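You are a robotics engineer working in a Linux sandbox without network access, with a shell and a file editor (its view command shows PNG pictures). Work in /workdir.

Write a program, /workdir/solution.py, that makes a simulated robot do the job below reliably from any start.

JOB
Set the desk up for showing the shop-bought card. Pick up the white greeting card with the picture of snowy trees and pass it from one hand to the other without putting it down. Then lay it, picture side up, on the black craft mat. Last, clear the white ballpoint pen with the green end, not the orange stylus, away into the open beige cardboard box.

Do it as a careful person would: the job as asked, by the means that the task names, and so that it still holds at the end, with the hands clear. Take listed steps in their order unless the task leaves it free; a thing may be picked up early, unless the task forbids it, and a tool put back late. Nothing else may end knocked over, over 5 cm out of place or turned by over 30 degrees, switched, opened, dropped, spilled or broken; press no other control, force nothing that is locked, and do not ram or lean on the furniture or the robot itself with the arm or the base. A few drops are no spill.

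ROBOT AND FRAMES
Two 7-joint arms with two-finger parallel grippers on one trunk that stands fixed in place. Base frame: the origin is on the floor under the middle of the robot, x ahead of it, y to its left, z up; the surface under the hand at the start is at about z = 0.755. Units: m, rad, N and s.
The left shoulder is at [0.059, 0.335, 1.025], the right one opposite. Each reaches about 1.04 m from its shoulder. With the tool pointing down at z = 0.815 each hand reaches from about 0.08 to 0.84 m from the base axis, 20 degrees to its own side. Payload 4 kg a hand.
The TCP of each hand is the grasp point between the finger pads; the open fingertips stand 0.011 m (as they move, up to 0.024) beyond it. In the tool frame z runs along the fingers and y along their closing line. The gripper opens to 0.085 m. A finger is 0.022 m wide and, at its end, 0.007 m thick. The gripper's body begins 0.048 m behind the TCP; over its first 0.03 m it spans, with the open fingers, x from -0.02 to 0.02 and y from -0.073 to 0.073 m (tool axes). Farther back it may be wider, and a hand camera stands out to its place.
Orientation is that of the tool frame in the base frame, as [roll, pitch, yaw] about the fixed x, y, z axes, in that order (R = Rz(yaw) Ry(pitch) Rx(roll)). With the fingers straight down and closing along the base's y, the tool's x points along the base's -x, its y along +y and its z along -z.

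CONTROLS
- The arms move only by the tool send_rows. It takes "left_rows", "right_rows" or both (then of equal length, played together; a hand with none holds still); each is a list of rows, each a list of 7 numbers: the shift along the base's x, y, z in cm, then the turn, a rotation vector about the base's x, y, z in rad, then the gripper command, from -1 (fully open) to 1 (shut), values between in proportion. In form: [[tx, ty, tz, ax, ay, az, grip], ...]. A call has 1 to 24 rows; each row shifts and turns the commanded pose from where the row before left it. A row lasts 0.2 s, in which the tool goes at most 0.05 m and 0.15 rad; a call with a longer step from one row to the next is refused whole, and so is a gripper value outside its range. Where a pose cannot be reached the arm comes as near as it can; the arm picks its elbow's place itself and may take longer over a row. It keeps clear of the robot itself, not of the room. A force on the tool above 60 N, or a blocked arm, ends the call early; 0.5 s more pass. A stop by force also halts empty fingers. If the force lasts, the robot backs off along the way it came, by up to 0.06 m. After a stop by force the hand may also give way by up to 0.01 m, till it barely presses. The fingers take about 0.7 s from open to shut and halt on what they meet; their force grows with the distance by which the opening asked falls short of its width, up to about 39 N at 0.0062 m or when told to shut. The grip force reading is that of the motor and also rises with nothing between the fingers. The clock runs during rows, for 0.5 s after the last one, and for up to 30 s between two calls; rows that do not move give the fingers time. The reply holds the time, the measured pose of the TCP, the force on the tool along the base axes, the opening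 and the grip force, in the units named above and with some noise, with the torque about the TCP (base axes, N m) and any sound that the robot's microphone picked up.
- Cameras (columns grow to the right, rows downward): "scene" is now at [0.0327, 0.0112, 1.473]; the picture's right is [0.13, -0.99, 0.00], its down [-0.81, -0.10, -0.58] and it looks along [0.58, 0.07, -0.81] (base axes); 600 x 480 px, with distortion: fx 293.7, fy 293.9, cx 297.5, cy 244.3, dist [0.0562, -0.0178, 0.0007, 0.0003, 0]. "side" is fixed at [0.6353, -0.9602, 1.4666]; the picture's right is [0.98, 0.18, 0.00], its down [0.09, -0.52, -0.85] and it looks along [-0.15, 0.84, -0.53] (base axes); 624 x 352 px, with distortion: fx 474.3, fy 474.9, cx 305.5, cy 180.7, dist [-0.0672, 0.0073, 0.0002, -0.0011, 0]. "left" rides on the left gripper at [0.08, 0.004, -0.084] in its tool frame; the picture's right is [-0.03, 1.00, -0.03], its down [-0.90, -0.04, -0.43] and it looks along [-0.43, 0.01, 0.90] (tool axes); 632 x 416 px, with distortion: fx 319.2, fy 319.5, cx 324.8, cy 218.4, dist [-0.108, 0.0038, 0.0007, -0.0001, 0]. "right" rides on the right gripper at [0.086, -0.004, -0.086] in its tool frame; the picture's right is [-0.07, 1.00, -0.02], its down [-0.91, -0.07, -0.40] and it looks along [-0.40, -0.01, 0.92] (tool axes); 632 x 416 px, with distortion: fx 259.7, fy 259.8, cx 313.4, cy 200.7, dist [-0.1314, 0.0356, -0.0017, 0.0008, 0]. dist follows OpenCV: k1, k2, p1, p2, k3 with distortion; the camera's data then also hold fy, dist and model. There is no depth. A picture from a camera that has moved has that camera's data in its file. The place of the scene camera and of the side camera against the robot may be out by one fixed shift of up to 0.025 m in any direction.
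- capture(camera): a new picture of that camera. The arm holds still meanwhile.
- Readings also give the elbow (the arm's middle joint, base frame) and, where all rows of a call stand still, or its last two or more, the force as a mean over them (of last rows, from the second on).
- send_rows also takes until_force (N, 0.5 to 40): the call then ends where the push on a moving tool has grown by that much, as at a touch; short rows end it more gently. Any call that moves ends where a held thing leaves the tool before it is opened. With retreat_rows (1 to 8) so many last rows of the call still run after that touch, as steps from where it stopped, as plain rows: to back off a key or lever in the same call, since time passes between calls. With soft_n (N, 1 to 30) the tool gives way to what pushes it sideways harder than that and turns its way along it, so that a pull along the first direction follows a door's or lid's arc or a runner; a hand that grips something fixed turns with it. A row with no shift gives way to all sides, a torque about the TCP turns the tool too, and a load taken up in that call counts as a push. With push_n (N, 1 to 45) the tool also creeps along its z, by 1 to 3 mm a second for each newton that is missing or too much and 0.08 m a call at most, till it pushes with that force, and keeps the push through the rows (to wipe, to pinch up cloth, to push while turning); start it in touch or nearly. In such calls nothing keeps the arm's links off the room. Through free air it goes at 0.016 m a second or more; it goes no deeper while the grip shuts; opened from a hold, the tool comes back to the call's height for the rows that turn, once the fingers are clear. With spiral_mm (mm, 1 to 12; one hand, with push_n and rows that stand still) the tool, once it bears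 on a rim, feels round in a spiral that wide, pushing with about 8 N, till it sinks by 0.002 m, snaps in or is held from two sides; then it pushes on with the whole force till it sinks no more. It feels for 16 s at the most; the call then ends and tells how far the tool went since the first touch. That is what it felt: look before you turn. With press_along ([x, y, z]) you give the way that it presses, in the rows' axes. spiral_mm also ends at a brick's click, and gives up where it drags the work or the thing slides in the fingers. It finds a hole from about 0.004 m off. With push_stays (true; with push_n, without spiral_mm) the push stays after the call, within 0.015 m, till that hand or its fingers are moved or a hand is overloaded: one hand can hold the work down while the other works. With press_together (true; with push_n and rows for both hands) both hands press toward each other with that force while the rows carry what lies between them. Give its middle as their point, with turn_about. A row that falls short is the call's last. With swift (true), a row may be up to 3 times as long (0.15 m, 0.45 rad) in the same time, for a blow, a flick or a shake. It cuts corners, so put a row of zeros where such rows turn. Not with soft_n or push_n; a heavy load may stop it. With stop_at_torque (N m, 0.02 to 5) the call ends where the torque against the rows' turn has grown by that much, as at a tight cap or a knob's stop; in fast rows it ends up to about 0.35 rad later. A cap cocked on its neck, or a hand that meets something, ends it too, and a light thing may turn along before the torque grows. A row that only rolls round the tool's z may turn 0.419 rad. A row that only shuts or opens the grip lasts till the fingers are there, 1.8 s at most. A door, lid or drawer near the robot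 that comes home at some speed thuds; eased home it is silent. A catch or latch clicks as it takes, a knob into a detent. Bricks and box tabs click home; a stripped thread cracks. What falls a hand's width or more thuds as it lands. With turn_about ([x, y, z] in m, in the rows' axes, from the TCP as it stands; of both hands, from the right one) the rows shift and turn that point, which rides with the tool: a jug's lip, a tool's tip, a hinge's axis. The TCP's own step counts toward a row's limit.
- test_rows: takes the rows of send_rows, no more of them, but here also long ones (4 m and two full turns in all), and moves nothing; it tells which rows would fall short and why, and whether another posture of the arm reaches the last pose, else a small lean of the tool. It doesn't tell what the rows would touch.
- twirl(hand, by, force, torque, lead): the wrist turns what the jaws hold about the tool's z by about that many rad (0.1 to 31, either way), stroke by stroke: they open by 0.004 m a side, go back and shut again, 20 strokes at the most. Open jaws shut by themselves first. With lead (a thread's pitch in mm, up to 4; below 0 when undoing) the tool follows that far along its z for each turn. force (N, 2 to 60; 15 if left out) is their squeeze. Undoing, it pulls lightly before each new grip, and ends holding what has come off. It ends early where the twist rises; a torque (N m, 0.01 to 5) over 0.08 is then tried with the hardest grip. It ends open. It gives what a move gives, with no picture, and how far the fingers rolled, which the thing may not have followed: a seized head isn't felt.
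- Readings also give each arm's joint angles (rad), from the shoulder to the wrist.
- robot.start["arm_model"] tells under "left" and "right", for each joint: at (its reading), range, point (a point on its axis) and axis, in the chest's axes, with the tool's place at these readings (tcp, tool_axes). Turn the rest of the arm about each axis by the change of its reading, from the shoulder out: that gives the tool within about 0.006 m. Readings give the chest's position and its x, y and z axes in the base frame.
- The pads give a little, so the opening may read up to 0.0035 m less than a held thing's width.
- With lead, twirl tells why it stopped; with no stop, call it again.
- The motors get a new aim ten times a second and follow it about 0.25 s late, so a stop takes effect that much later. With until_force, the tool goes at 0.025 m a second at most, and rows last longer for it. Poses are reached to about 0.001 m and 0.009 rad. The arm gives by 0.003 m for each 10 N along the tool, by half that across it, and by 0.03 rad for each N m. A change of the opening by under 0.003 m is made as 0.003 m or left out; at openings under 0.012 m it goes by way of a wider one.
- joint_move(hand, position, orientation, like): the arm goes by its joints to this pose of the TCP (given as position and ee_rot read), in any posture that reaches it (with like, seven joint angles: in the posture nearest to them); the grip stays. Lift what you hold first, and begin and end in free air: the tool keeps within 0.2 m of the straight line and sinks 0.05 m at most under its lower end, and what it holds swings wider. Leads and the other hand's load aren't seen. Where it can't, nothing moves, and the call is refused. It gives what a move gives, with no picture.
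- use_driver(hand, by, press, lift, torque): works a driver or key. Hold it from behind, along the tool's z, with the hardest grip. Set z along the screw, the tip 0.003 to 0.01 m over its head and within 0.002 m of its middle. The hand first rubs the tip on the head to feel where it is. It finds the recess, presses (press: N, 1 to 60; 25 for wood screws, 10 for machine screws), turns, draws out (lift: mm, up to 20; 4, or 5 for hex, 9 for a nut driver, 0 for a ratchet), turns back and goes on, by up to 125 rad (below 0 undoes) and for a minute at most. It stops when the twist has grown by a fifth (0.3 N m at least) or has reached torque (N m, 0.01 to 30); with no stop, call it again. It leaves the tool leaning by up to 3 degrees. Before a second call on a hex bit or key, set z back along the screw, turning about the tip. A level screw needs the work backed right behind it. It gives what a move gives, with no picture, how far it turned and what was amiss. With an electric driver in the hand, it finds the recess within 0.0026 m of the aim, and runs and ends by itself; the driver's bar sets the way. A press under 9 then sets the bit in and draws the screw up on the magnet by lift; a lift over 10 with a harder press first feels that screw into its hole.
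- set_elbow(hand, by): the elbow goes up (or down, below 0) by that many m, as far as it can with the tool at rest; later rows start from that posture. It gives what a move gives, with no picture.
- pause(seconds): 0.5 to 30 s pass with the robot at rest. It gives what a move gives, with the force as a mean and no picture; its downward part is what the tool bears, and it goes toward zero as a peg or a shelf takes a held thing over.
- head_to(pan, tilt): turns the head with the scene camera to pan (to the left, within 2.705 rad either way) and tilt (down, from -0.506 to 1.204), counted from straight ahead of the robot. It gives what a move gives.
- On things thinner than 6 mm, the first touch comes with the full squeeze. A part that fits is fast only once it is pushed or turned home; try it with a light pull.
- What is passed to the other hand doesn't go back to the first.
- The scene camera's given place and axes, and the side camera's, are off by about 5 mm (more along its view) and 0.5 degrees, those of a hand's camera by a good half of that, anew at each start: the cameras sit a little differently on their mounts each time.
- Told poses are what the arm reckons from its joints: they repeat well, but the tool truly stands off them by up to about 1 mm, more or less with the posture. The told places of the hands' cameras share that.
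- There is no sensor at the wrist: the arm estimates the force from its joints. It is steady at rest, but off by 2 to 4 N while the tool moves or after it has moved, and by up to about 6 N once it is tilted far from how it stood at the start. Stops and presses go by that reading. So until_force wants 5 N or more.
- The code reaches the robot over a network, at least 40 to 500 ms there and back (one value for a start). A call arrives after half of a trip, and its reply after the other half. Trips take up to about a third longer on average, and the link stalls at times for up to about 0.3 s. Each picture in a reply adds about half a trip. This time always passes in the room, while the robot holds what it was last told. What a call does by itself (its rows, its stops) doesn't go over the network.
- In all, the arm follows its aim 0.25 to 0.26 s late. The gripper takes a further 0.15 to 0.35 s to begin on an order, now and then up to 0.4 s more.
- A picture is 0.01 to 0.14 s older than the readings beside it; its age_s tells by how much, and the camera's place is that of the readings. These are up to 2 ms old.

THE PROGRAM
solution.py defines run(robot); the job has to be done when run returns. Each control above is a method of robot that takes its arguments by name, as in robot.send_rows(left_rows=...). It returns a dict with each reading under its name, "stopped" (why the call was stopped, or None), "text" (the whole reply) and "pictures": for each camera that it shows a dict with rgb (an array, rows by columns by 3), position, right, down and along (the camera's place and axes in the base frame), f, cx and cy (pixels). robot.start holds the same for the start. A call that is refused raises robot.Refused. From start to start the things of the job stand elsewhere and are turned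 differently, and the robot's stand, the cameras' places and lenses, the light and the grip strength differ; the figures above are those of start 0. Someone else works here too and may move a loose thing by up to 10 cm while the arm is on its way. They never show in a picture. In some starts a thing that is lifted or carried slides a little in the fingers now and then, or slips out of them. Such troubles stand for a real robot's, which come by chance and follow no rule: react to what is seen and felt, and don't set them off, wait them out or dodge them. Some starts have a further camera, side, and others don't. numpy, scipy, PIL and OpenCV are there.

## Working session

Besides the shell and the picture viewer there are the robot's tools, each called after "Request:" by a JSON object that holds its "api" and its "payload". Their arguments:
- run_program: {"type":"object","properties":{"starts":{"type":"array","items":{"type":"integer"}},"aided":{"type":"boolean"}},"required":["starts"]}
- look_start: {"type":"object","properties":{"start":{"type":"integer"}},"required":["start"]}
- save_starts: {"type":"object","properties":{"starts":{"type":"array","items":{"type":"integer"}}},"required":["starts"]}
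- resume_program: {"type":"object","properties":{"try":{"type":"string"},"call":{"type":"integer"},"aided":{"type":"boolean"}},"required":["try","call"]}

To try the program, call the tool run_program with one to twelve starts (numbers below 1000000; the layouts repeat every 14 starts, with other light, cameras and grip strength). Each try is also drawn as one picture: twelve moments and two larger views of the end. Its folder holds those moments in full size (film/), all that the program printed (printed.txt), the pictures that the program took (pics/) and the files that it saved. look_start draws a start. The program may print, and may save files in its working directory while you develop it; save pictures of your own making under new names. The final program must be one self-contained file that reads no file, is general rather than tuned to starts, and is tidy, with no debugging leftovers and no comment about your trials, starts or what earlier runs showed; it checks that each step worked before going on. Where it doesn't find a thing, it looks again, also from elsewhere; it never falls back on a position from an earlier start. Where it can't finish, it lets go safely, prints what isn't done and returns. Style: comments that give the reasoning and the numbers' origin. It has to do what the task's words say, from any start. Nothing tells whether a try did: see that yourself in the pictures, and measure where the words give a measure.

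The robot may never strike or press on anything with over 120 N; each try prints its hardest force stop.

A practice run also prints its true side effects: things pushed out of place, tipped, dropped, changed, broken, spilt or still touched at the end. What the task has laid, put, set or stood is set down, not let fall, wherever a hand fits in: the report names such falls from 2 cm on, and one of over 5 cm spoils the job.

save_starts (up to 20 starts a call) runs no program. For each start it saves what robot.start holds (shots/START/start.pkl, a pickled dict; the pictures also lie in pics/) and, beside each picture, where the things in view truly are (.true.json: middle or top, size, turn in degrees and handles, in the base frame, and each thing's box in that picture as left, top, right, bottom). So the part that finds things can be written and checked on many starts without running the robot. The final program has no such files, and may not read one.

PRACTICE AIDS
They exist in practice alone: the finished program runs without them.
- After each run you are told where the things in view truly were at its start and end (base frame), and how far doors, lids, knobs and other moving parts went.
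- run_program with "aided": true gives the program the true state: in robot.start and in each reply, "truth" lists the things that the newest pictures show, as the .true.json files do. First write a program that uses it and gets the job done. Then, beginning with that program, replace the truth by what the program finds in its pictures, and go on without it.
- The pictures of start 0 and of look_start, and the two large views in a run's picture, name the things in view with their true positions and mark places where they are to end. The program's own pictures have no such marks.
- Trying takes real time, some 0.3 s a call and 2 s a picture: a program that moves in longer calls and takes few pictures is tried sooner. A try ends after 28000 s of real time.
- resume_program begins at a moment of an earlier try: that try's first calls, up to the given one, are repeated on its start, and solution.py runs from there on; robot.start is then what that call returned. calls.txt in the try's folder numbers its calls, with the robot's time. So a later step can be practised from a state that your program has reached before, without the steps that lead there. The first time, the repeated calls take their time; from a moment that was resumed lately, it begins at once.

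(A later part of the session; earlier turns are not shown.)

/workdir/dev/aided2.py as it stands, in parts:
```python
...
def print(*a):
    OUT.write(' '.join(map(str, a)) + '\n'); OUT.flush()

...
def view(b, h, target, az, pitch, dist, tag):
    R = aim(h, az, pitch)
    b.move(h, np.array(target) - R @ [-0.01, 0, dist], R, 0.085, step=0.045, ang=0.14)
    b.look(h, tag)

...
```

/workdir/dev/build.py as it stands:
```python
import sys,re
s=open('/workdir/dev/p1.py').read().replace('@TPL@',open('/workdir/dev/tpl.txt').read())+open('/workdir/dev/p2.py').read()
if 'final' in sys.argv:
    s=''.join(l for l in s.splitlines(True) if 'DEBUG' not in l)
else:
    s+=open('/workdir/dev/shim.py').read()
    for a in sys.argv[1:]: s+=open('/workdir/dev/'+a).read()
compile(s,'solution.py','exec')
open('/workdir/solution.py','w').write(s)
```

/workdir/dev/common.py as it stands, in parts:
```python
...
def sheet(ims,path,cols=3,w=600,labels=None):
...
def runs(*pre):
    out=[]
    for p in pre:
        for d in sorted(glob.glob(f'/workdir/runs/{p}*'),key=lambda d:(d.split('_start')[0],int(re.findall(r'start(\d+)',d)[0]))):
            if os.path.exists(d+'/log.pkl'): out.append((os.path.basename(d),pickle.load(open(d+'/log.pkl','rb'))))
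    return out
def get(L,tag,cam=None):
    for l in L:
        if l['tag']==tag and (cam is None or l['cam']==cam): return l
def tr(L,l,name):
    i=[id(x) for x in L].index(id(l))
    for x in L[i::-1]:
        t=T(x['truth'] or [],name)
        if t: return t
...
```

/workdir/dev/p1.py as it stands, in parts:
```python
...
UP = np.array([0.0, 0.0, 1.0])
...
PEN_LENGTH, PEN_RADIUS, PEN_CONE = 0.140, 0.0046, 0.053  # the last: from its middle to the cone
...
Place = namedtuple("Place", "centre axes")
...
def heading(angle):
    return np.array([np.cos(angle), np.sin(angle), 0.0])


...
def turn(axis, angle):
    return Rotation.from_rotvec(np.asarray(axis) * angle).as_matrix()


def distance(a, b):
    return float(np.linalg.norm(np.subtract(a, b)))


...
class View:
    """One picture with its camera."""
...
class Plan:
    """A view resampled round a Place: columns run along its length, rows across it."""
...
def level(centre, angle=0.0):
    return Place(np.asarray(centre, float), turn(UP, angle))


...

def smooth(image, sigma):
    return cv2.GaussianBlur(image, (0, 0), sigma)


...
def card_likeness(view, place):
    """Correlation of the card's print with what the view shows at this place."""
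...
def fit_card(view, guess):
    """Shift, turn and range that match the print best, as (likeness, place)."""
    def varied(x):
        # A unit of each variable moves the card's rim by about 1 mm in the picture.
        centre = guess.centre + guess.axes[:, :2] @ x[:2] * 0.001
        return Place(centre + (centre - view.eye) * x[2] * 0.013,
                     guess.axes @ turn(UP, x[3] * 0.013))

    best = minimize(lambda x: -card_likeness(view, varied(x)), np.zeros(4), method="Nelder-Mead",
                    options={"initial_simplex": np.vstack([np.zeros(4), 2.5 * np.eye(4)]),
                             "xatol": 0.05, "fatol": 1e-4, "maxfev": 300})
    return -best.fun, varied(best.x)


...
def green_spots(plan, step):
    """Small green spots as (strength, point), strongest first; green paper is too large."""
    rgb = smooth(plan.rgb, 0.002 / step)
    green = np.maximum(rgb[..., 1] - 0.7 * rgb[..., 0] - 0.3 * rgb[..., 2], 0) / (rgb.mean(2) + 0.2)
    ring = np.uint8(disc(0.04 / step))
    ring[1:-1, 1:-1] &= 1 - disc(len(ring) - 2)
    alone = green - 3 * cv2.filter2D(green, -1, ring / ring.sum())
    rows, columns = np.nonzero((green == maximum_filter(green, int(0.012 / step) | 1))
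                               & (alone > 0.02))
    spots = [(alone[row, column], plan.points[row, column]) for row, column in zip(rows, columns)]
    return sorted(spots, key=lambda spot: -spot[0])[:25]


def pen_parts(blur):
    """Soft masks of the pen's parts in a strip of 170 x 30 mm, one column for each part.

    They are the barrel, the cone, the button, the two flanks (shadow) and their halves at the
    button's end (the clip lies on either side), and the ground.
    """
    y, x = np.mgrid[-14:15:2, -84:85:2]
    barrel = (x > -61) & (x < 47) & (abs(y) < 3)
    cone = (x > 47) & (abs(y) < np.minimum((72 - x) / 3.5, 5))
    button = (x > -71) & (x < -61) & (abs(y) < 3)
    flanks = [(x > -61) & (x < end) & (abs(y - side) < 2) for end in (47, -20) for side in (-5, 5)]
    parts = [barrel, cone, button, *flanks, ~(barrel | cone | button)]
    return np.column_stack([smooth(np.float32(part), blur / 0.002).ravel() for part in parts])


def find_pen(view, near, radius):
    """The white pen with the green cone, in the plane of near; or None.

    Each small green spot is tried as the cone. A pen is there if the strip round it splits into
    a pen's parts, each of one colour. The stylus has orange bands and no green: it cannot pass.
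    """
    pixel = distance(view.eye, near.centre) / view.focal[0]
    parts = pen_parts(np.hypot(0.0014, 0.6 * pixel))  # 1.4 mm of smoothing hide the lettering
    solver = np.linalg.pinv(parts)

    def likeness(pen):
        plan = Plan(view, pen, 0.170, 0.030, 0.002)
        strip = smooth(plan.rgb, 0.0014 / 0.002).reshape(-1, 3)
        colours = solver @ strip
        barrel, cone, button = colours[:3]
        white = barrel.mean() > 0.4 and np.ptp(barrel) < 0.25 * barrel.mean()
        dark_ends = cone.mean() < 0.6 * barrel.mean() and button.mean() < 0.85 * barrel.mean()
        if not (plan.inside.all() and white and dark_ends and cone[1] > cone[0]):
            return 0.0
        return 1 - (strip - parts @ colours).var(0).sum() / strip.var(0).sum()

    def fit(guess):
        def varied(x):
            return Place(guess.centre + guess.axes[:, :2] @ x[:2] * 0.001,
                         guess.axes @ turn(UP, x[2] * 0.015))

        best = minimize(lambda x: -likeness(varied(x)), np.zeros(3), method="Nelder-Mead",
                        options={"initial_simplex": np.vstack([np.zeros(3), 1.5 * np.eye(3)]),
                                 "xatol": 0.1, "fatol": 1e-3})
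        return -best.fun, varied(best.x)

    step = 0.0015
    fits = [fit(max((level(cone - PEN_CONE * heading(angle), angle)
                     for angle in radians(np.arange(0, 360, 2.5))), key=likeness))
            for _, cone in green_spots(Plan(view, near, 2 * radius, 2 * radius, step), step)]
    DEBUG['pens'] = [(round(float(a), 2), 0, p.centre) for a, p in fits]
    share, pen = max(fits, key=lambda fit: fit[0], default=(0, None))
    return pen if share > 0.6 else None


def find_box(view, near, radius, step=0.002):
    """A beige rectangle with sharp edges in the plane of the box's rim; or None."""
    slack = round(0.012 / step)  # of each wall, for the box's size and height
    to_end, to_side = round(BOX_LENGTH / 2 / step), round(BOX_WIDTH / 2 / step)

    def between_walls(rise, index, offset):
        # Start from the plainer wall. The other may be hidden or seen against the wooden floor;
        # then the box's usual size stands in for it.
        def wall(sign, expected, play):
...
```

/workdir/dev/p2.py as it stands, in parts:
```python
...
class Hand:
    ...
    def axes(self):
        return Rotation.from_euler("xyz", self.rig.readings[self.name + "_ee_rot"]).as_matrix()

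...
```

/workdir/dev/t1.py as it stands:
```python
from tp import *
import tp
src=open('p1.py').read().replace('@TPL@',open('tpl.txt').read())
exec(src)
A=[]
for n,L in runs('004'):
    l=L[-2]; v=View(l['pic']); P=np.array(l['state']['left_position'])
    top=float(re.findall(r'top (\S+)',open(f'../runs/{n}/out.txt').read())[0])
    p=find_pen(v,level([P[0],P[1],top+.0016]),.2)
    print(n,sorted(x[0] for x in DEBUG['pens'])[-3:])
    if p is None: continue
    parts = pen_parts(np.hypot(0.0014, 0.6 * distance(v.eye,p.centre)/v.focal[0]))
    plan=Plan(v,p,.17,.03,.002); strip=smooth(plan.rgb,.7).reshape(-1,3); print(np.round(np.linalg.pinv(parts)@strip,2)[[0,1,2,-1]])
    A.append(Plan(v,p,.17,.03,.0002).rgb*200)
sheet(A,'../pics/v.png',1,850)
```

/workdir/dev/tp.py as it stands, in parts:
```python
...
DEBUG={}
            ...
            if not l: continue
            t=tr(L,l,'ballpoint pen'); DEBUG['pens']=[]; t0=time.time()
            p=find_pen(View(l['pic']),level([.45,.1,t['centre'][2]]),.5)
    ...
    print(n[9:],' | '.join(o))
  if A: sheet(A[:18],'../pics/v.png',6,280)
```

View /workdir/pics/v.png

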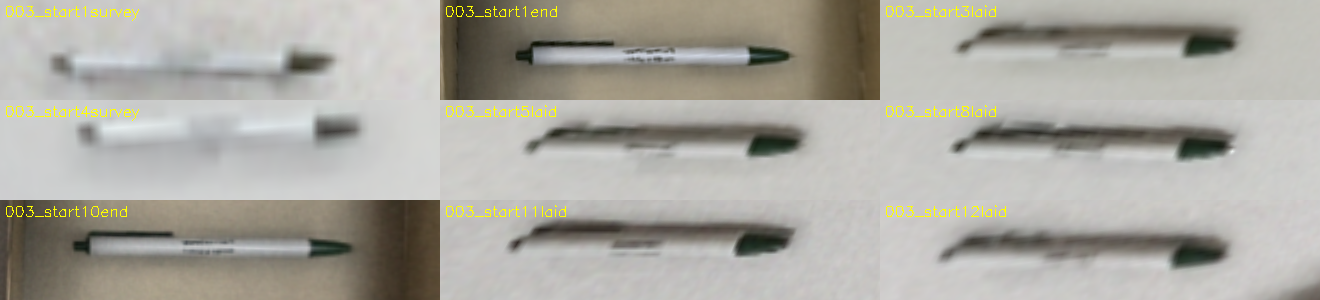

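```bash
cd /workdir/dev; python3 - <<'E'
s=open('p1.py').read()
a=s.index('def find_pen('); b=s.index('def find_box(')
new='''def find_pen(view, near, radius):
    """The white pen with the green cone, in the plane of near; or None.

    Each small green spot is tried as the cone. A pen is there if the strip round it splits into
    a pen's parts, each of one colour. The stylus has orange bands and no green: it cannot pass.
    """
    blur = 0.0018  # hides the lettering on the barrel
    pixel = distance(view.eye, near.centre) / view.focal[0]
    parts = pen_parts(np.hypot(blur, 0.6 * pixel))
    solver = np.linalg.pinv(parts)

    def likeness(pen, stretch=1.0, with_button=False):
        """The share of the strip's variance that the parts explain, if their colours suit."""
        plan = Plan(view, Place(pen.centre, pen.axes * [stretch, 1, 1]), 0.170, 0.030, 0.002)
        strip = smooth(plan.rgb, blur / 0.002).reshape(-1, 3)
        colours = solver @ strip
        barrel, cone, button = colours[:3]
        white = barrel.mean() > 0.4 and np.ptp(barrel) < 0.25 * barrel.mean()
        green = cone.mean() < 0.6 * barrel.mean() and cone[1] > cone[0]
        ends_there = button.mean() < 0.85 * barrel.mean() or not with_button
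        if not (plan.inside.all() and white and green and ends_there):
            return 0.0
        return 1 - (strip - parts @ colours).var(0).sum() / strip.var(0).sum()

    def fit(guess):
        def varied(x):
            # A unit of each variable moves the pen's ends by about 1 mm.
            return (Place(guess.centre + guess.axes[:, :2] @ x[:2] * 0.001,
                          guess.axes @ turn(UP, x[2] * 0.015)), 1 + np.clip(x[3], -7, 7) * 0.015)

        best = climb(lambda x: likeness(*varied(x)), 1.5)
        return likeness(*varied(best), with_button=True), varied(best)[0]

    step = 0.0015
    fits = [fit(max((level(cone - PEN_CONE * heading(angle), angle)
                     for angle in radians(np.arange(0, 360, 2.5))), key=likeness))
            for _, cone in green_spots(Plan(view, near, 2 * radius, 2 * radius, step), step)]
    DEBUG['pens'] = [(round(float(a), 2), 0, p.centre) for a, p in fits]
    share, pen = max(fits, key=lambda fit: fit[0], default=(0, None))
    # On the pen the parts explain three quarters and more, on clutter less than half.
    return pen if share > 0.6 else None


'''
s=s[:a]+new+s[b:]
s=s.replace('''    best = minimize(lambda x: -card_likeness(view, varied(x)), np.zeros(4), method="Nelder-Mead",
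                    options={"initial_simplex": np.vstack([np.zeros(4), 2.5 * np.eye(4)]),
                             "xatol": 0.05, "fatol": 1e-4, "maxfev": 300})
    return -best.fun, varied(best.x)
''','''    best = varied(climb(lambda x: card_likeness(view, varied(x)), 2.5))
    return card_likeness(view, best), best
''')
s=s.replace('''def smooth(image, sigma):''','''def climb(score, stride):
    """The four numbers, starting from zeros, at which score is highest."""
    return minimize(lambda x: -score(x), np.zeros(4), method="Nelder-Mead",
                    options={"initial_simplex": np.vstack([np.zeros(4), stride * np.eye(4)]),
                             "xatol": 0.05, "fatol": 1e-4, "maxfev": 300}).x


def smooth(image, sigma):''')
open('p1.py','w').write(s)
E
python3 tp.py pen;  python3 t1.py | grep  004; python3 build.py
```

```text
1 survey NONE /.46 | passed [ 3 -4] 0 .82/.0 | laid [ 0 -5] -0 .84/.35 | pen1 [-3 -2] -0 .83/.0 | pen2 [-2 -2] -0 .7/.0 | end [ 2 -3] 0 .66/
2 survey [-12 -12] -1 .8/.46 | passed [-4 -8] 1 .77/.37 | laid [ 2 -5] 0 .86/.0 | pen1 [-3 -2] -0 .85/.0 | pen2 [-3 -2] 0 .77/.0 | end [ 2 -3] 1 .74/.0
3 survey NONE .0/.0 | passed [ 2 -1] -0 .9/.0 | laid NONE .0/.0 | pen1 [ 0 -4] -0 .88/.13 | pen2 [ 0 -3] 0 .74/.0 | end [7 2] 0 .76/
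4 survey NONE /.43 | passed [0 1] 0 .85/.34 | laid NONE .0/.38 | pen1 [-1 -7] 0 .88/.0 | pen2 NONE .0/.0 | end [-1 -8] 0 .88/.0
5 survey [-1  5] -1 .82/.0 | passed [-3 -4] -0 .89/.49 | laid NONE .0/.33 | pen1 [-1 -5] -0 .9/.0 | pen2 [ 0 -5] -0 .78/.47 | end [ 4 -2] 0 .9/.0
6 survey NONE /.0
7 survey NONE /.0 | passed [-1  0] 0 .88/.0 | laid NONE .0/.34 | pen1 [-1 -3] 0 .89/.0 | pen2 [-1 -4] 1 .74/.0 | end [ 0 -3] 0 .88/.26
8 survey NONE .0/.0 | passed [ 0 -5] 0 .9/.34 | laid NONE .0/.3 | pen1 [-1 -3] 1 .9/.0 | pen2 [-1 -3] 1 .76/.53 | end [ 0 -3] 0 .9/.0
9 survey NONE /.0 | passed [0 1] 0 .87/.27 | laid NONE .0/.0 | pen1 [-2 -4] 1 .89/.0 | pen2 [-1 -3] 1 .79/.0 | end [-3 -4] 1 .9/.49
10 survey NONE /.0 | passed [-2 -4] 0 .9/.43 | laid NONE .0/.38 | pen1 [ 2 -1] 0 .88/.0 | pen2 [2 0] 0 .75/.49 | end NONE .6/.37
11 survey [18  0] -1 .88/.0 | passed [ 0 -4] -0 .87/.25 | laid NONE .0/.0 | pen1 [-1 -5] 0 .89/.0 | pen2 [-1 -5] 0 .77/.43 | end [5 4] -0 .88/.35
12 survey [  9 -12] 0 .86/.53 | passed [-2 -5] 1 .87/.0 | laid NONE .0/.37 | pen1 [-3 -2] 0 .88/.0 | pen2 [-3 -1] 1 .78/.0 | end [5 0] -0 .87/.42
004_start20 [0.35, 0.4, 0.78]
004_start27 [0.34, 0.38, 0.84]
004_start34 [0.0, 0.4, 0.85]
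004_start41 [0.32, 0.43, 0.9]
```

```bash
cd /workdir/dev; python3 - <<'E'
s=open('p1.py').read()
s=s.replace("def likeness(pen, stretch=1.0, with_button=False):","def likeness(pen, stretch):")
s=s.replace('''        ends_there = button.mean() < 0.85 * barrel.mean() or not with_button
        if not (plan.inside.all() and white and green and ends_there):''','''        if not (plan.inside.all() and white and green and button.mean() < 0.8 * barrel.mean()):''')
a=s.index('    def fit(guess):\n        def varied(x):\n            # A unit of each variable moves the pen'); b=s.index("    DEBUG['pens']")
s=s[:a]+'''    def fit(cone):
        guess, stretch = max(((level(cone - PEN_CONE * stretch * heading(angle), angle), stretch)
                              for angle in radians(np.arange(0, 360, 2.5))
                              for stretch in (0.97, 1.03)), key=lambda pen: likeness(*pen))

        def varied(x):
            # A unit of each variable moves the pen's ends by about 1 mm.
            return (Place(guess.centre + guess.axes[:, :2] @ x[:2] * 0.001,
                          guess.axes @ turn(UP, x[2] * 0.015)),
                    np.clip(stretch + x[3] * 0.015, 0.9, 1.1))

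        best = varied(climb(lambda x: likeness(*varied(x)), 1.5))
        return likeness(*best), best[0]

    step = 0.0015
    fits = [fit(cone) for cone in green_spots(Plan(view, near, 2 * radius, 2 * radius, step), step)]
'''+s[b:]
s=s.replace('''"""Small green spots as (strength, point), strongest first; green paper is too large."""''','''"""The places of the plainest small green spots; green paper is too large."""''')
s=s.replace('''    rows, columns = np.nonzero((green == maximum_filter(green, int(0.012 / step) | 1))
                               & (alone > 0.02))
    spots = [(alone[row, column], plan.points[row, column]) for row, column in zip(rows, columns)]
    return sorted(spots, key=lambda spot: -spot[0])[:25]''','''    spots = (green == maximum_filter(green, int(0.012 / step) | 1)) & (alone > 0.02)
    return plan.points[spots][np.argsort(-alone[spots])[:25]]''')
s=s.replace("flanks = [(x > -61) & (x < end) & (abs(y - side) < 2) for end in (47, -20) for side in (-5, 5)]","flanks = [(x > -61) & (x < end) & (y == side) for end in (47, -20) for side in (-6, -4, 4, 6)]")
open('p1.py','w').write(s)
E
time python3 tp.py pen;  python3 t1.py | grep  004; python3 build.py
```

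```text
1 survey NONE /.59 | passed [ 3 -4] 0 .84/.37 | laid [ 0 -5] -0 .85/.43 | pen1 [-3 -2] -0 .87/.41 | pen2 [-3 -2] -1 .76/.33 | end [ 2 -3] 0 .67/
2 survey [-12 -12] -1 .82/.5 | passed [-4 -8] 0 .8/.39 | laid [ 2 -5] 0 .87/.43 | pen1 [-3 -2] -0 .89/.44 | pen2 [-4 -3] -0 .81/.38 | end [ 2 -2] 1 .75/.0
3 survey [ 21 -13] -1 .88/.46 | passed [ 2 -1] 0 .92/.42 | laid NONE /.41 | pen1 [ 0 -4] -0 .91/.41 | pen2 [ 0 -4] -0 .77/.2 | end [7 2] -0 .77/
4 survey NONE /.56 | passed [0 1] -0 .88/.54 | laid [ 4 -5] -0 .82/.4 | pen1 [-1 -8] 0 .91/.4 | pen2 [-1 -7] 0 .79/.0 | end [-1 -8] -0 .92/.25
5 survey [-1  5] -1 .84/.52 | passed [-3 -4] -0 .91/.53 | laid NONE /.44 | pen1 [ 0 -5] -0 .92/.41 | pen2 [ 0 -5] -0 .8/.5 | end [ 5 -2] -0 .93/.38
6 survey [6 9] -0 .87/.45
7 survey [ -5 -10] 1 .88/.54 | passed [-1  0] 0 .9/.48 | laid NONE /.43 | pen1 [-1 -3] 0 .91/.4 | pen2 [-1 -3] 1 .77/.31 | end [ 0 -3] -0 .92/.3
8 survey [15 10] 0 .84/.49 | passed [ 0 -5] 0 .92/.39 | laid NONE /.41 | pen1 [-1 -3] 1 .93/.42 | pen2 [-1 -2] 1 .78/.55 | end [ 0 -2] 0 .94/.0
9 survey [ 0 -6] -0 .86/.44 | passed [0 1] -0 .89/.39 | laid [ 2 -5] 1 .87/.46 | pen1 [-2 -4] 0 .91/.45 | pen2 [-1 -3] 1 .81/.23 | end [-3 -4] 1 .93/.52
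10 survey [11  3] -1 .85/.49 | passed [-2 -4] 0 .92/.54 | laid NONE .48/.42 | pen1 [ 2 -1] 0 .91/.41 | pen2 [2 0] 0 .77/.5 | end [3 1] 1 .61/.4
11 survey [18  0] -1 .89/.45 | passed [ 0 -4] -0 .89/.37 | laid NONE /.42 | pen1 [-1 -5] -0 .91/.41 | pen2 [-1 -5] 0 .79/.41 | end [5 4] -0 .91/.43
12 survey [  9 -12] 0 .88/.62 | passed [-1 -5] 1 .89/.33 | laid NONE /.49 | pen1 [-3 -2] 0 .91/.32 | pen2 [-3 -1] 1 .8/.48 | end [ 5 -1] -1 .9/.45
004_start20 [0.35, 0.36, 0.41]
004_start27 [0.4, 0.42, 0.87]
004_start34 [0.39, 0.41, 0.87]
004_start41 [0.35, 0.43, 0.92]
real	1m16.460s
user	1m22.546s
sys	0m0.828s
```

```bash
cd /workdir/dev; cat > t3.py <<'E'
from tp import *
src=open('p1.py').read().replace('@TPL@',open('tpl.txt').read())
src=src.replace(" and button.mean() < 0.8 * barrel.mean()","").replace("return likeness(*best), best[0]","DEBUG.setdefault('b',[]).append((likeness(*best),best)); return likeness(*best), best[0]")
exec(src)
A=[]
R3=dict(runs('003')); R4=dict(runs('004'))
for L,l,z in [(R4['004_start20'],-2,.7613),(R3['003_start1'],'end',0),(R3['003_start10'],'end',0),(R3['003_start7'],'pen2',0)]:
    l=L[l] if z else get(L,l,'left'); v=View(l['pic']); P=np.array(l['state']['left_position']); z=z or tr(L,l,'ballpoint pen')['centre'][2]
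    DEBUG['b']=[]; find_pen(v,level([P[0],P[1],z]),.2); sc,(p,st)=max(DEBUG['b'],key=lambda x:x[0])
    parts = pen_parts(np.hypot(0.0018, 0.6 * distance(v.eye,p.centre)/v.focal[0]))
    plan=Plan(v,Place(p.centre,p.axes*[st,1,1]),.17,.03,.002); strip=smooth(plan.rgb,.9).reshape(-1,3); c=np.linalg.pinv(parts)@strip;print(sc,st,np.round(c.mean(1),2))
    A+=[x.reshape(15,85,3)*200 for x in (strip,parts@c,.6+2*(strip-parts@c))]
sheet(A,'../pics/v.png',3,510)
E
python3 t3.py
```

```text
0.79411083 1.0010419301531321 [ 0.83  0.18  0.64 -0.68 -0.6   0.13 -0.3  -0.08 -0.03  0.46 -0.02  0.9 ]
0.6722194 0.9804976924378005 [ 0.92  0.23  0.03  0.1  -0.04 -0.18  0.12 -0.68  0.11  0.21 -0.17  0.61]
0.61067796 0.9798635991997505 [ 0.86  0.27  0.11  0.24 -0.25  0.11  0.08 -0.15 -0.43  0.13 -0.04  0.58]
0.7575176 0.9933028747336475 [ 0.86  0.29  0.27 -0.66 -0.35  0.12 -0.36  0.1  -0.36  0.4  -0.12  0.93]
```

View /workdir/pics/v.png

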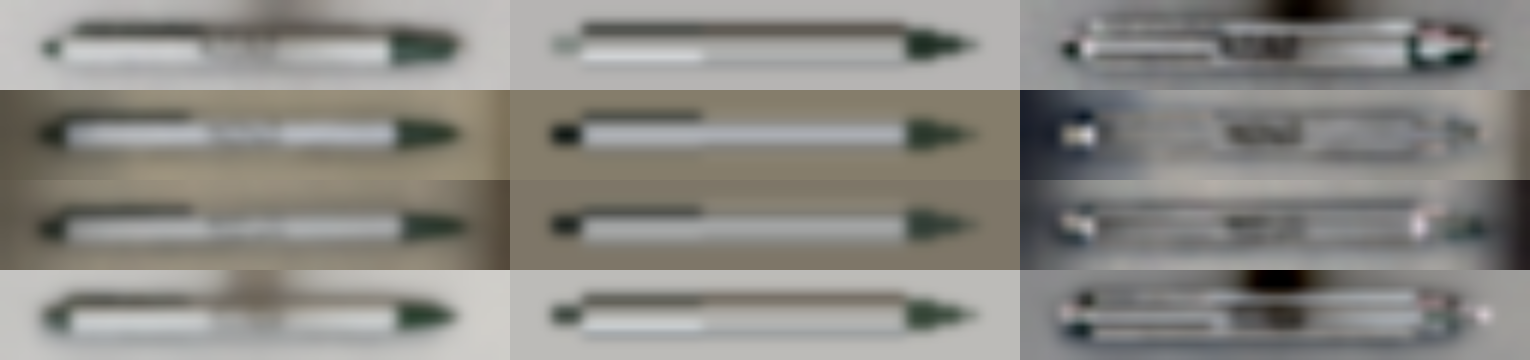

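```bash
cd /workdir/dev; python3 - <<'E'
s=open('p1.py').read()
s=s.replace("flanks = [(x > -61) & (x < end) & (y == side) for end in (47, -20) for side in (-6, -4, 4, 6)]","flanks = [(x > -61) & (x < end) & (abs(y - side) < 2) for end in (47, -20) for side in (-5, 5)]")
s=s.replace('''        strip = smooth(plan.rgb, blur / 0.002).reshape(-1, 3)
''','''        # Soft shadows fall on the pen as on the ground beside it; divide them out.
        light = smooth(plan.grey[[0, 1, -2, -1]].mean(0, keepdims=True), 0.006 / 0.002) + 0.05
        strip = smooth(plan.rgb * (light.mean() / light)[..., None], blur / 0.002).reshape(-1, 3)
''')
s=s.replace("button.mean() < 0.8 * barrel.mean()","button.mean() < 0.88 * barrel.mean()")
open('p1.py','w').write(s)
E
time python3 tp.py pen;  python3 t1.py | grep  004; python3 build.py
```

```text
1 survey NONE /.48 | passed [ 3 -4] 0 .9/.3 | laid [ 0 -6] -0 .85/.45 | pen1 [-3 -2] -0 .87/.0 | pen2 [-2 -2] -0 .81/.0 | end [ 2 -3] 1 .89/
2 survey [-12 -12] -1 .87/.47 | passed [-4 -7] 0 .85/.5 | laid [ 2 -5] 0 .88/.0 | pen1 [-3 -2] -0 .88/.0 | pen2 [-3 -2] 0 .84/.0 | end [ 2 -3] 1 .9/.0
3 survey [ 21 -13] -1 .92/.43 | passed [ 2 -1] -0 .92/.0 | laid [4 0] 0 .86/.0 | pen1 [ 0 -4] -0 .91/.0 | pen2 [ 0 -4] -0 .84/.0 | end [6 2] 0 .86/
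4 survey NONE /.0 | passed [0 1] -0 .89/.53 | laid [ 6 -5] -0 .85/.42 | pen1 [-1 -8] 0 .91/.0 | pen2 [-1 -6] 0 .86/.0 | end [-1 -8] 0 .9/.0
5 survey [-1  5] -1 .89/.4 | passed [-3 -4] -0 .92/.43 | laid [4 3] -0 .88/.3 | pen1 [-1 -5] -0 .93/.37 | pen2 [ 0 -5] -0 .86/.44 | end [ 4 -2] 0 .91/.0
6 survey [6 9] -0 .91/.43
7 survey [ -5 -10] 1 .89/.46 | passed [-1  0] 0 .92/.0 | laid [ 2 -1] 0 .88/.26 | pen1 [-1 -3] 0 .92/.0 | pen2 [-1 -3] 0 .84/.0 | end [-1 -3] 0 .92/.21
8 survey [15 10] 0 .87/.42 | passed [ 0 -5] 0 .93/.29 | laid [ 4 -2] 1 .89/.45 | pen1 [-1 -3] 1 .92/.0 | pen2 [-1 -3] 1 .84/.0 | end [ 0 -2] 0 .91/.0
9 survey [ 0 -6] -0 .9/.37 | passed [0 2] 0 .92/.37 | laid [ 2 -6] 1 .88/.0 | pen1 [-2 -4] 1 .92/.32 | pen2 [-1 -3] 0 .86/.29 | end [-3 -4] 1 .94/.35
10 survey [11  3] -1 .86/.59 | passed [-2 -4] 0 .93/.44 | laid [-1 -2] -0 .86/.41 | pen1 [ 2 -1] 0 .91/.4 | pen2 [ 2 -1] 0 .84/.4 | end [3 1] 1 .87/.3
11 survey [18  0] -1 .9/.39 | passed [ 0 -4] -0 .91/.33 | laid [ 6 -2] 0 .86/.0 | pen1 [-1 -5] 0 .92/.4 | pen2 [-1 -5] 0 .86/.28 | end [5 4] -0 .89/.36
12 survey [  9 -12] 0 .9/.56 | passed [-2 -5] 1 .9/.25 | laid [ 0 -6] 1 .87/.0 | pen1 [-3 -2] 0 .91/.0 | pen2 [-3 -1] 1 .86/.3 | end [5 0] -0 .91/.0
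004_start20 [0.35, 0.37, 0.83]
004_start27 [0.0, 0.0, 0.86]
004_start34 [0.0, 0.0, 0.87]
004_start41 [0.0, 0.25, 0.91]
real	1m17.653s
user	1m19.126s
sys	0m0.668s
```

```bash
cd /workdir/dev; sed -i 's/return pen if share > 0.6 else None/return pen if share > 0.7 else None/; s/On the pen the parts explain three quarters and more, on clutter less than half./On the pen the parts explain 0.8 and more, on clutter up to about 0.6./' p1.py; python3 build.py
```

```text
(no output)
```

Request:
{"api": "run_program", "payload": {"starts": [1000,2001,3002,4003,5004,6005,7006,8007]}}

```text
start 1000: the program ran to its end; ended at 132 s after 62 calls; force stops 0; side effects: none; picture: runs/005_start1000/film.png
truly, at the start (base frame, m): winter card middle [0.642, -0.308, 0.861], turned -103.0 degrees; craft mat middle [0.763, -0.026, 0.758], turned -96.0 degrees; ballpoint pen middle [0.535, -0.099, 0.761], turned -6.0 degrees; card box middle [0.464, 0.362, 0.787], turned -178.0 degrees; cover of the winter card middle [0.642, -0.308, 0.862], turned to -0.0 degrees (shut 0.0, open 170.0); pen pot middle [0.64, -0.308, 0.809], turned -90.0 degrees; paper sheet middle [0.672, 0.24, 0.758], its own corners [[0.665, 0.369, 0.757], [0.552, 0.287, 0.757], [0.679, 0.112, 0.76], [0.792, 0.194, 0.76]], 100% lying open; paper sheet middle [0.675, 0.245, 0.759], its own corners [[0.666, 0.373, 0.757], [0.554, 0.288, 0.757], [0.685, 0.116, 0.76], [0.796, 0.201, 0.76]], 100% lying open; gift tag middle [0.72, -0.199, 0.766], turned -130.0 degrees
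truly, at the end (base frame, m): craft mat middle [0.763, -0.026, 0.758], turned -96.0 degrees; ballpoint pen middle [0.471, 0.368, 0.765], turned 2.0 degrees; card box middle [0.464, 0.362, 0.787], turned -178.0 degrees; pen pot middle [0.64, -0.308, 0.809], turned -90.0 degrees; press cover plate middle [0.69, -0.711, 0.799], turned to 0.0 degrees (shut 0.0, open 108.0); press bed middle [0.693, -0.711, 0.791], slid to 0.0 (shut 0.0, open 0.25)
truly, parts that move: cover of the winter card turns from 0 (shut) to 170 (open) degrees: -0 at the start, -0 to -0 on the way, -0 at the end; press cover plate turns from 0 (shut) to 108 (open) degrees: 0 at the start, 0 to 0 on the way, 0 at the end; press bed slides from 0 (shut) to 250 (open) mm: 0 at the start, 0 to 0 on the way, 0 at the end; press crank turns from 0 (shut) to 1800 (open) degrees: 0 at the start, 0 to 0 on the way, 0 at the end; press roller turns from 0 (shut) to 360 (open) degrees: -0 at the start, -0 to -0 on the way, -0 at the end; pen button slides from 0 (shut) to 4 (open) mm: -0 at the start, -0 to -0 on the way, -0 at the end

start 2001: the program ran to its end; ended at 146 s after 63 calls; force stops 0; side effects: none; picture: runs/005_start2001/film.png
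truly, at the start (base frame, m): winter card middle [0.699, -0.101, 0.841], turned -88.0 degrees; craft mat middle [0.76, 0.201, 0.751], turned -85.0 degrees; ballpoint pen middle [0.551, 0.084, 0.754], turned 5.0 degrees; card box middle [0.365, 0.486, 0.78], turned -162.0 degrees; paper sheet middle [0.619, 0.444, 0.751], its own corners [[0.587, 0.569, 0.75], [0.492, 0.466, 0.75], [0.651, 0.32, 0.753], [0.745, 0.423, 0.753]], 100% lying open; paper sheet middle [0.621, 0.449, 0.752], its own corners [[0.587, 0.573, 0.75], [0.494, 0.468, 0.75], [0.656, 0.325, 0.753], [0.748, 0.43, 0.753]], 100% lying open; gift tag middle [0.744, 0.336, 0.758], turned -71.0 degrees; shaker card middle [0.813, 0.476, 0.775], turned -95.0 degrees; gift tag middle [0.825, 0.272, 0.758], turned -65.0 degrees; handmade card middle [0.806, 0.5, 0.77], turned -81.0 degrees; handmade card middle [0.815, 0.499, 0.766], turned -83.0 degrees; embossing stylus middle [0.846, 0.41, 0.758], turned 107.0 degrees
truly, at the end (base frame, m): craft mat middle [0.76, 0.201, 0.751], turned -85.0 degrees; ballpoint pen middle [0.368, 0.482, 0.758], turned -161.0 degrees; card box middle [0.365, 0.486, 0.78], turned -162.0 degrees; paper sheet middle [0.621, 0.449, 0.752], its own corners [[0.587, 0.573, 0.75], [0.494, 0.468, 0.75], [0.656, 0.325, 0.753], [0.748, 0.43, 0.753]], 100% lying open; paper sheet middle [0.619, 0.444, 0.751], its own corners [[0.587, 0.569, 0.75], [0.492, 0.466, 0.75], [0.651, 0.32, 0.753], [0.745, 0.423, 0.753]], 100% lying open
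truly, parts that move: cover of the winter card turns from 0 (shut) to 170 (open) degrees: -0 at the start, -0 to -0 on the way, -0 at the end; press crank turns from 0 (shut) to 1800 (open) degrees: 0 at the start, 0 to 0 on the way, 0 at the end; press cover plate turns from 0 (shut) to 108 (open) degrees: 0 at the start, 0 to 0 on the way, 0 at the end; press bed slides from 0 (shut) to 250 (open) mm: 0 at the start, 0 to 0 on the way, 0 at the end; press roller turns from 0 (shut) to 360 (open) degrees: -0 at the start, -0 to -0 on the way, -0 at the end; pen button slides from 0 (shut) to 4 (open) mm: -0 at the start, -0 to -0 on the way, -0 at the end

start 3002: the program ran to its end; ended at 159 s after 62 calls; force stops 0; side effects: none; picture: runs/005_start3002/film.png
truly, at the start (base frame, m): winter card middle [0.642, -0.308, 0.861], turned -103.0 degrees; craft mat middle [0.763, -0.026, 0.758], turned -96.0 degrees; ballpoint pen middle [0.535, -0.099, 0.761], turned -6.0 degrees; card box middle [0.464, 0.362, 0.787], turned -178.0 degrees; cover of the winter card middle [0.642, -0.308, 0.862], turned to -0.0 degrees (shut 0.0, open 170.0); pen pot middle [0.64, -0.308, 0.809], turned -90.0 degrees; paper sheet middle [0.672, 0.24, 0.758], its own corners [[0.665, 0.369, 0.757], [0.552, 0.287, 0.757], [0.679, 0.112, 0.76], [0.792, 0.194, 0.76]], 100% lying open; paper sheet middle [0.675, 0.245, 0.759], its own corners [[0.666, 0.373, 0.757], [0.554, 0.288, 0.757], [0.685, 0.116, 0.76], [0.796, 0.201, 0.76]], 100% lying open
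truly, at the end (base frame, m): craft mat middle [0.763, -0.026, 0.758], turned -96.0 degrees; ballpoint pen middle [0.468, 0.364, 0.765], turned 0.0 degrees; card box middle [0.464, 0.362, 0.787], turned -178.0 degrees; pen pot middle [0.64, -0.308, 0.809], turned -90.0 degrees; press cover plate middle [0.69, -0.711, 0.799], turned to 0.0 degrees (shut 0.0, open 108.0); press bed middle [0.693, -0.711, 0.791], slid to 0.0 (shut 0.0, open 0.25)
truly, parts that move: cover of the winter card turns from 0 (shut) to 170 (open) degrees: -0 at the start, -0 to -0 on the way, -0 at the end; press cover plate turns from 0 (shut) to 108 (open) degrees: 0 at the start, 0 to 0 on the way, 0 at the end; press bed slides from 0 (shut) to 250 (open) mm: 0 at the start, 0 to 0 on the way, 0 at the end; press crank turns from 0 (shut) to 1800 (open) degrees: 0 at the start, 0 to 0 on the way, 0 at the end; press roller turns from 0 (shut) to 360 (open) degrees: -0 at the start, -0 to -0 on the way, -0 at the end; pen button slides from 0 (shut) to 4 (open) mm: -0 at the start, -0 to -0 on the way, -0 at the end

start 4003: the program ran to its end; ended at 149 s after 63 calls; force stops 0; side effects: none; picture: runs/005_start4003/film.png
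truly, at the start (base frame, m): winter card middle [0.699, -0.101, 0.841], turned -88.0 degrees; craft mat middle [0.76, 0.201, 0.751], turned -85.0 degrees; ballpoint pen middle [0.551, 0.084, 0.754], turned 5.0 degrees; card box middle [0.365, 0.486, 0.78], turned -162.0 degrees; paper sheet middle [0.619, 0.444, 0.751], its own corners [[0.587, 0.569, 0.75], [0.492, 0.466, 0.75], [0.651, 0.32, 0.753], [0.745, 0.423, 0.753]], 100% lying open; paper sheet middle [0.621, 0.449, 0.752], its own corners [[0.587, 0.573, 0.75], [0.494, 0.468, 0.75], [0.656, 0.325, 0.753], [0.748, 0.43, 0.753]], 100% lying open; gift tag middle [0.744, 0.336, 0.758], turned -71.0 degrees; handmade card middle [0.806, 0.5, 0.77], turned -81.0 degrees; shaker card middle [0.813, 0.476, 0.775], turned -95.0 degrees; handmade card middle [0.815, 0.499, 0.766], turned -83.0 degrees; handmade card middle [0.826, 0.499, 0.763], turned -82.0 degrees; handmade card middle [0.832, 0.487, 0.76], turned -73.0 degrees; handmade card middle [0.825, 0.496, 0.753], turned -72.0 degrees; handmade card middle [0.835, 0.481, 0.757], turned -71.0 degrees; press cover plate middle [0.823, -0.485, 0.792], turned to 0.0 degrees (shut 0.0, open 108.0); embossing stylus middle [0.846, 0.41, 0.758], turned 107.0 degrees
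truly, at the end (base frame, m): craft mat middle [0.76, 0.201, 0.751], turned -85.0 degrees; ballpoint pen middle [0.368, 0.49, 0.758], turned -162.0 degrees; card box middle [0.365, 0.486, 0.78], turned -162.0 degrees; paper sheet middle [0.621, 0.449, 0.752], its own corners [[0.587, 0.573, 0.75], [0.494, 0.468, 0.75], [0.656, 0.325, 0.753], [0.748, 0.43, 0.753]], 100% lying open; paper sheet middle [0.619, 0.444, 0.751], its own corners [[0.587, 0.569, 0.75], [0.492, 0.466, 0.75], [0.651, 0.32, 0.753], [0.745, 0.423, 0.753]], 100% lying open
truly, parts that move: press cover plate turns from 0 (shut) to 108 (open) degrees: 0 at the start, 0 to 0 on the way, 0 at the end; cover of the winter card turns from 0 (shut) to 170 (open) degrees: -0 at the start, -0 to -0 on the way, -0 at the end; press crank turns from 0 (shut) to 1800 (open) degrees: 0 at the start, 0 to 0 on the way, 0 at the end; press bed slides from 0 (shut) to 250 (open) mm: 0 at the start, 0 to 0 on the way, 0 at the end; roller bearings slides from 0 (shut) to 3 (open) mm: -0 at the start, -0 to -0 on the way, -0 at the end; press roller turns from 0 (shut) to 360 (open) degrees: -0 at the start, -0 to -0 on the way, -0 at the end; pen button slides from 0 (shut) to 4 (open) mm: -0 at the start, -0 to -0 on the way, -0 at the end

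start 5004: the program ran to its end; ended at 162 s after 62 calls; force stops 0; side effects: none; picture: runs/005_start5004/film.png
truly, at the start (base frame, m): winter card middle [0.642, -0.308, 0.861], turned -103.0 degrees; craft mat middle [0.763, -0.026, 0.758], turned -96.0 degrees; ballpoint pen middle [0.535, -0.099, 0.761], turned -6.0 degrees; card box middle [0.464, 0.362, 0.787], turned -178.0 degrees; cover of the winter card middle [0.642, -0.308, 0.862], turned to -0.0 degrees (shut 0.0, open 170.0); paper sheet middle [0.672, 0.24, 0.758], its own corners [[0.665, 0.369, 0.757], [0.552, 0.287, 0.757], [0.679, 0.112, 0.76], [0.792, 0.194, 0.76]], 100% lying open; paper sheet middle [0.675, 0.245, 0.759], its own corners [[0.666, 0.373, 0.757], [0.554, 0.288, 0.757], [0.685, 0.116, 0.76], [0.796, 0.201, 0.76]], 100% lying open; pen pot middle [0.64, -0.308, 0.809], turned -90.0 degrees
truly, at the end (base frame, m): craft mat middle [0.763, -0.026, 0.758], turned -96.0 degrees; ballpoint pen middle [0.467, 0.364, 0.765], turned 1.0 degrees; card box middle [0.464, 0.362, 0.787], turned -178.0 degrees; pen pot middle [0.64, -0.308, 0.809], turned -90.0 degrees; press cover plate middle [0.69, -0.711, 0.799], turned to 0.0 degrees (shut 0.0, open 108.0); press bed middle [0.693, -0.711, 0.791], slid to 0.0 (shut 0.0, open 0.25)
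truly, parts that move: cover of the winter card turns from 0 (shut) to 170 (open) degrees: -0 at the start, -0 to -0 on the way, -0 at the end; press cover plate turns from 0 (shut) to 108 (open) degrees: 0 at the start, 0 to 0 on the way, 0 at the end; press bed slides from 0 (shut) to 250 (open) mm: 0 at the start, 0 to 0 on the way, 0 at the end; press crank turns from 0 (shut) to 1800 (open) degrees: 0 at the start, 0 to 0 on the way, 0 at the end; roller bearings slides from 0 (shut) to 3 (open) mm: -0 at the start, -0 to -0 on the way, -0 at the end; press roller turns from 0 (shut) to 360 (open) degrees: -0 at the start, -0 to -0 on the way, -0 at the end; pen button slides from 0 (shut) to 4 (open) mm: -0 at the start, -0 to -0 on the way, -0 at the end

start 6005: the program ran to its end; ended at 156 s after 63 calls; force stops 0; side effects: none; picture: runs/005_start6005/film.png
truly, at the start (base frame, m): winter card middle [0.699, -0.101, 0.841], turned -88.0 degrees; craft mat middle [0.76, 0.2, 0.751], turned -85.0 degrees; ballpoint pen middle [0.551, 0.084, 0.754], turned 5.0 degrees; card box middle [0.365, 0.486, 0.78], turned -162.0 degrees; paper sheet middle [0.619, 0.444, 0.751], its own corners [[0.587, 0.569, 0.75], [0.492, 0.466, 0.75], [0.651, 0.32, 0.753], [0.746, 0.422, 0.753]], 100% lying open; paper sheet middle [0.621, 0.449, 0.752], its own corners [[0.587, 0.573, 0.75], [0.494, 0.468, 0.75], [0.656, 0.325, 0.753], [0.748, 0.43, 0.753]], 100% lying open; gift tag middle [0.744, 0.336, 0.758], turned -71.0 degrees; cover of the winter card middle [0.699, -0.101, 0.842], turned to -0.0 degrees (shut 0.0, open 170.0); pen pot middle [0.699, -0.101, 0.795], turned -88.0 degrees; shaker card middle [0.813, 0.476, 0.775],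 turned -95.0 degrees; handmade card middle [0.806, 0.499, 0.77], turned -81.0 degrees; gift tag middle [0.825, 0.272, 0.758], turned -65.0 degrees; handmade card middle [0.815, 0.499, 0.766], turned -83.0 degrees; handmade card middle [0.826, 0.498, 0.763], turned -82.0 degrees; embossing stylus middle [0.846, 0.41, 0.758], turned 107.0 degrees; handmade card middle [0.832, 0.486, 0.76], turned -73.0 degrees
truly, at the end (base frame, m): craft mat middle [0.76, 0.2, 0.751], turned -85.0 degrees; ballpoint pen middle [0.367, 0.48, 0.758], turned -162.0 degrees; card box middle [0.365, 0.486, 0.78], turned -162.0 degrees; paper sheet middle [0.621, 0.449, 0.752], its own corners [[0.587, 0.573, 0.75], [0.494, 0.468, 0.75], [0.656, 0.325, 0.753], [0.748, 0.43, 0.753]], 100% lying open; paper sheet middle [0.619, 0.444, 0.751], its own corners [[0.587, 0.569, 0.75], [0.492, 0.466, 0.75], [0.651, 0.32, 0.753], [0.746, 0.422, 0.753]], 100% lying open
truly, parts that move: cover of the winter card turns from 0 (shut) to 170 (open) degrees: -0 at the start, -0 to -0 on the way, -0 at the end; press crank turns from 0 (shut) to 1800 (open) degrees: 0 at the start, 0 to 0 on the way, 0 at the end; press cover plate turns from 0 (shut) to 108 (open) degrees: 0 at the start, 0 to 0 on the way, 0 at the end; press bed slides from 0 (shut) to 250 (open) mm: 0 at the start, 0 to 0 on the way, 0 at the end; press roller turns from 0 (shut) to 360 (open) degrees: -0 at the start, -0 to -0 on the way, -0 at the end; pen button slides from 0 (shut) to 4 (open) mm: -0 at the start, -0 to -0 on the way, -0 at the end

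start 7006: the program ran to its end; ended at 142 s after 64 calls; force stops 0; side effects: none; picture: runs/005_start7006/film.png
truly, at the start (base frame, m): winter card middle [0.642, -0.308, 0.861], turned -103.0 degrees; craft mat middle [0.763, -0.026, 0.758], turned -96.0 degrees; ballpoint pen middle [0.535, -0.099, 0.761], turned -6.0 degrees; card box middle [0.464, 0.362, 0.787], turned -178.0 degrees; cover of the winter card middle [0.642, -0.308, 0.862], turned to -0.0 degrees (shut 0.0, open 170.0); pen pot middle [0.64, -0.308, 0.809], turned -90.0 degrees; gift tag middle [0.72, -0.199, 0.766], turned -130.0 degrees; gift tag middle [0.803, -0.18, 0.764], turned -137.0 degrees; gift tag middle [0.838, -0.117, 0.769], turned -132.0 degrees
truly, at the end (base frame, m): craft mat middle [0.763, -0.026, 0.758], turned -96.0 degrees; ballpoint pen middle [0.469, 0.365, 0.765], turned 4.0 degrees; card box middle [0.464, 0.362, 0.787], turned -178.0 degrees; pen pot middle [0.64, -0.308, 0.809], turned -90.0 degrees; press cover plate middle [0.69, -0.711, 0.799], turned to 0.0 degrees (shut 0.0, open 108.0); press bed middle [0.693, -0.711, 0.791], slid to 0.0 (shut 0.0, open 0.25)
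truly, parts that move: cover of the winter card turns from 0 (shut) to 170 (open) degrees: -0 at the start, -0 to -0 on the way, -0 at the end; press cover plate turns from 0 (shut) to 108 (open) degrees: 0 at the start, 0 to 0 on the way, 0 at the end; press bed slides from 0 (shut) to 250 (open) mm: 0 at the start, 0 to 0 on the way, 0 at the end; press crank turns from 0 (shut) to 1800 (open) degrees: 0 at the start, 0 to 0 on the way, 0 at the end; press roller turns from 0 (shut) to 360 (open) degrees: -0 at the start, -0 to -0 on the way, -0 at the end; pen button slides from 0 (shut) to 4 (open) mm: -0 at the start, -0 to -0 on the way, -0 at the end

start 8007: the program ran to its end; ended at 154 s after 63 calls; force stops 0; side effects: none; picture: runs/005_start8007/film.png
truly, at the start (base frame, m): winter card middle [0.699, -0.101, 0.841], turned -88.0 degrees; craft mat middle [0.76, 0.201, 0.751], turned -85.0 degrees; ballpoint pen middle [0.551, 0.084, 0.754], turned 5.0 degrees; card box middle [0.365, 0.486, 0.78], turned -162.0 degrees; paper sheet middle [0.619, 0.444, 0.751], its own corners [[0.587, 0.569, 0.75], [0.492, 0.466, 0.75], [0.651, 0.32, 0.753], [0.745, 0.423, 0.753]], 100% lying open; paper sheet middle [0.621, 0.449, 0.752], its own corners [[0.587, 0.573, 0.75], [0.494, 0.468, 0.75], [0.656, 0.325, 0.753], [0.748, 0.43, 0.753]], 100% lying open; press cover plate middle [0.823, -0.485, 0.792], turned to 0.0 degrees (shut 0.0, open 108.0); press bed middle [0.825, -0.484, 0.784], slid to 0.0 (shut 0.0, open 0.25)
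truly, at the end (base frame, m): craft mat middle [0.76, 0.201, 0.751], turned -85.0 degrees; ballpoint pen middle [0.364, 0.483, 0.758], turned -162.0 degrees; card box middle [0.365, 0.486, 0.78], turned -162.0 degrees; paper sheet middle [0.621, 0.449, 0.752], its own corners [[0.587, 0.573, 0.75], [0.494, 0.468, 0.75], [0.656, 0.325, 0.753], [0.748, 0.43, 0.753]], 100% lying open; paper sheet middle [0.619, 0.444, 0.751], its own corners [[0.587, 0.569, 0.75], [0.492, 0.466, 0.75], [0.651, 0.32, 0.753], [0.745, 0.423, 0.753]], 100% lying open
truly, parts that move: press cover plate turns from 0 (shut) to 108 (open) degrees: 0 at the start, 0 to 0 on the way, 0 at the end; press bed slides from 0 (shut) to 250 (open) mm: 0 at the start, 0 to 0 on the way, 0 at the end; cover of the winter card turns from 0 (shut) to 170 (open) degrees: -0 at the start, -0 to -0 on the way, -0 at the end; press crank turns from 0 (shut) to 1800 (open) degrees: 0 at the start, 0 to 0 on the way, 0 at the end; roller bearings slides from 0 (shut) to 3 (open) mm: -0 at the start, -0 to -0 on the way, -0 at the end; press roller turns from 0 (shut) to 360 (open) degrees: -0 at the start, -0 to -0 on the way, -0 at the end; pen button slides from 0 (shut) to 4 (open) mm: -0 at the start, -0 to -0 on the way, -0 at the end
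```

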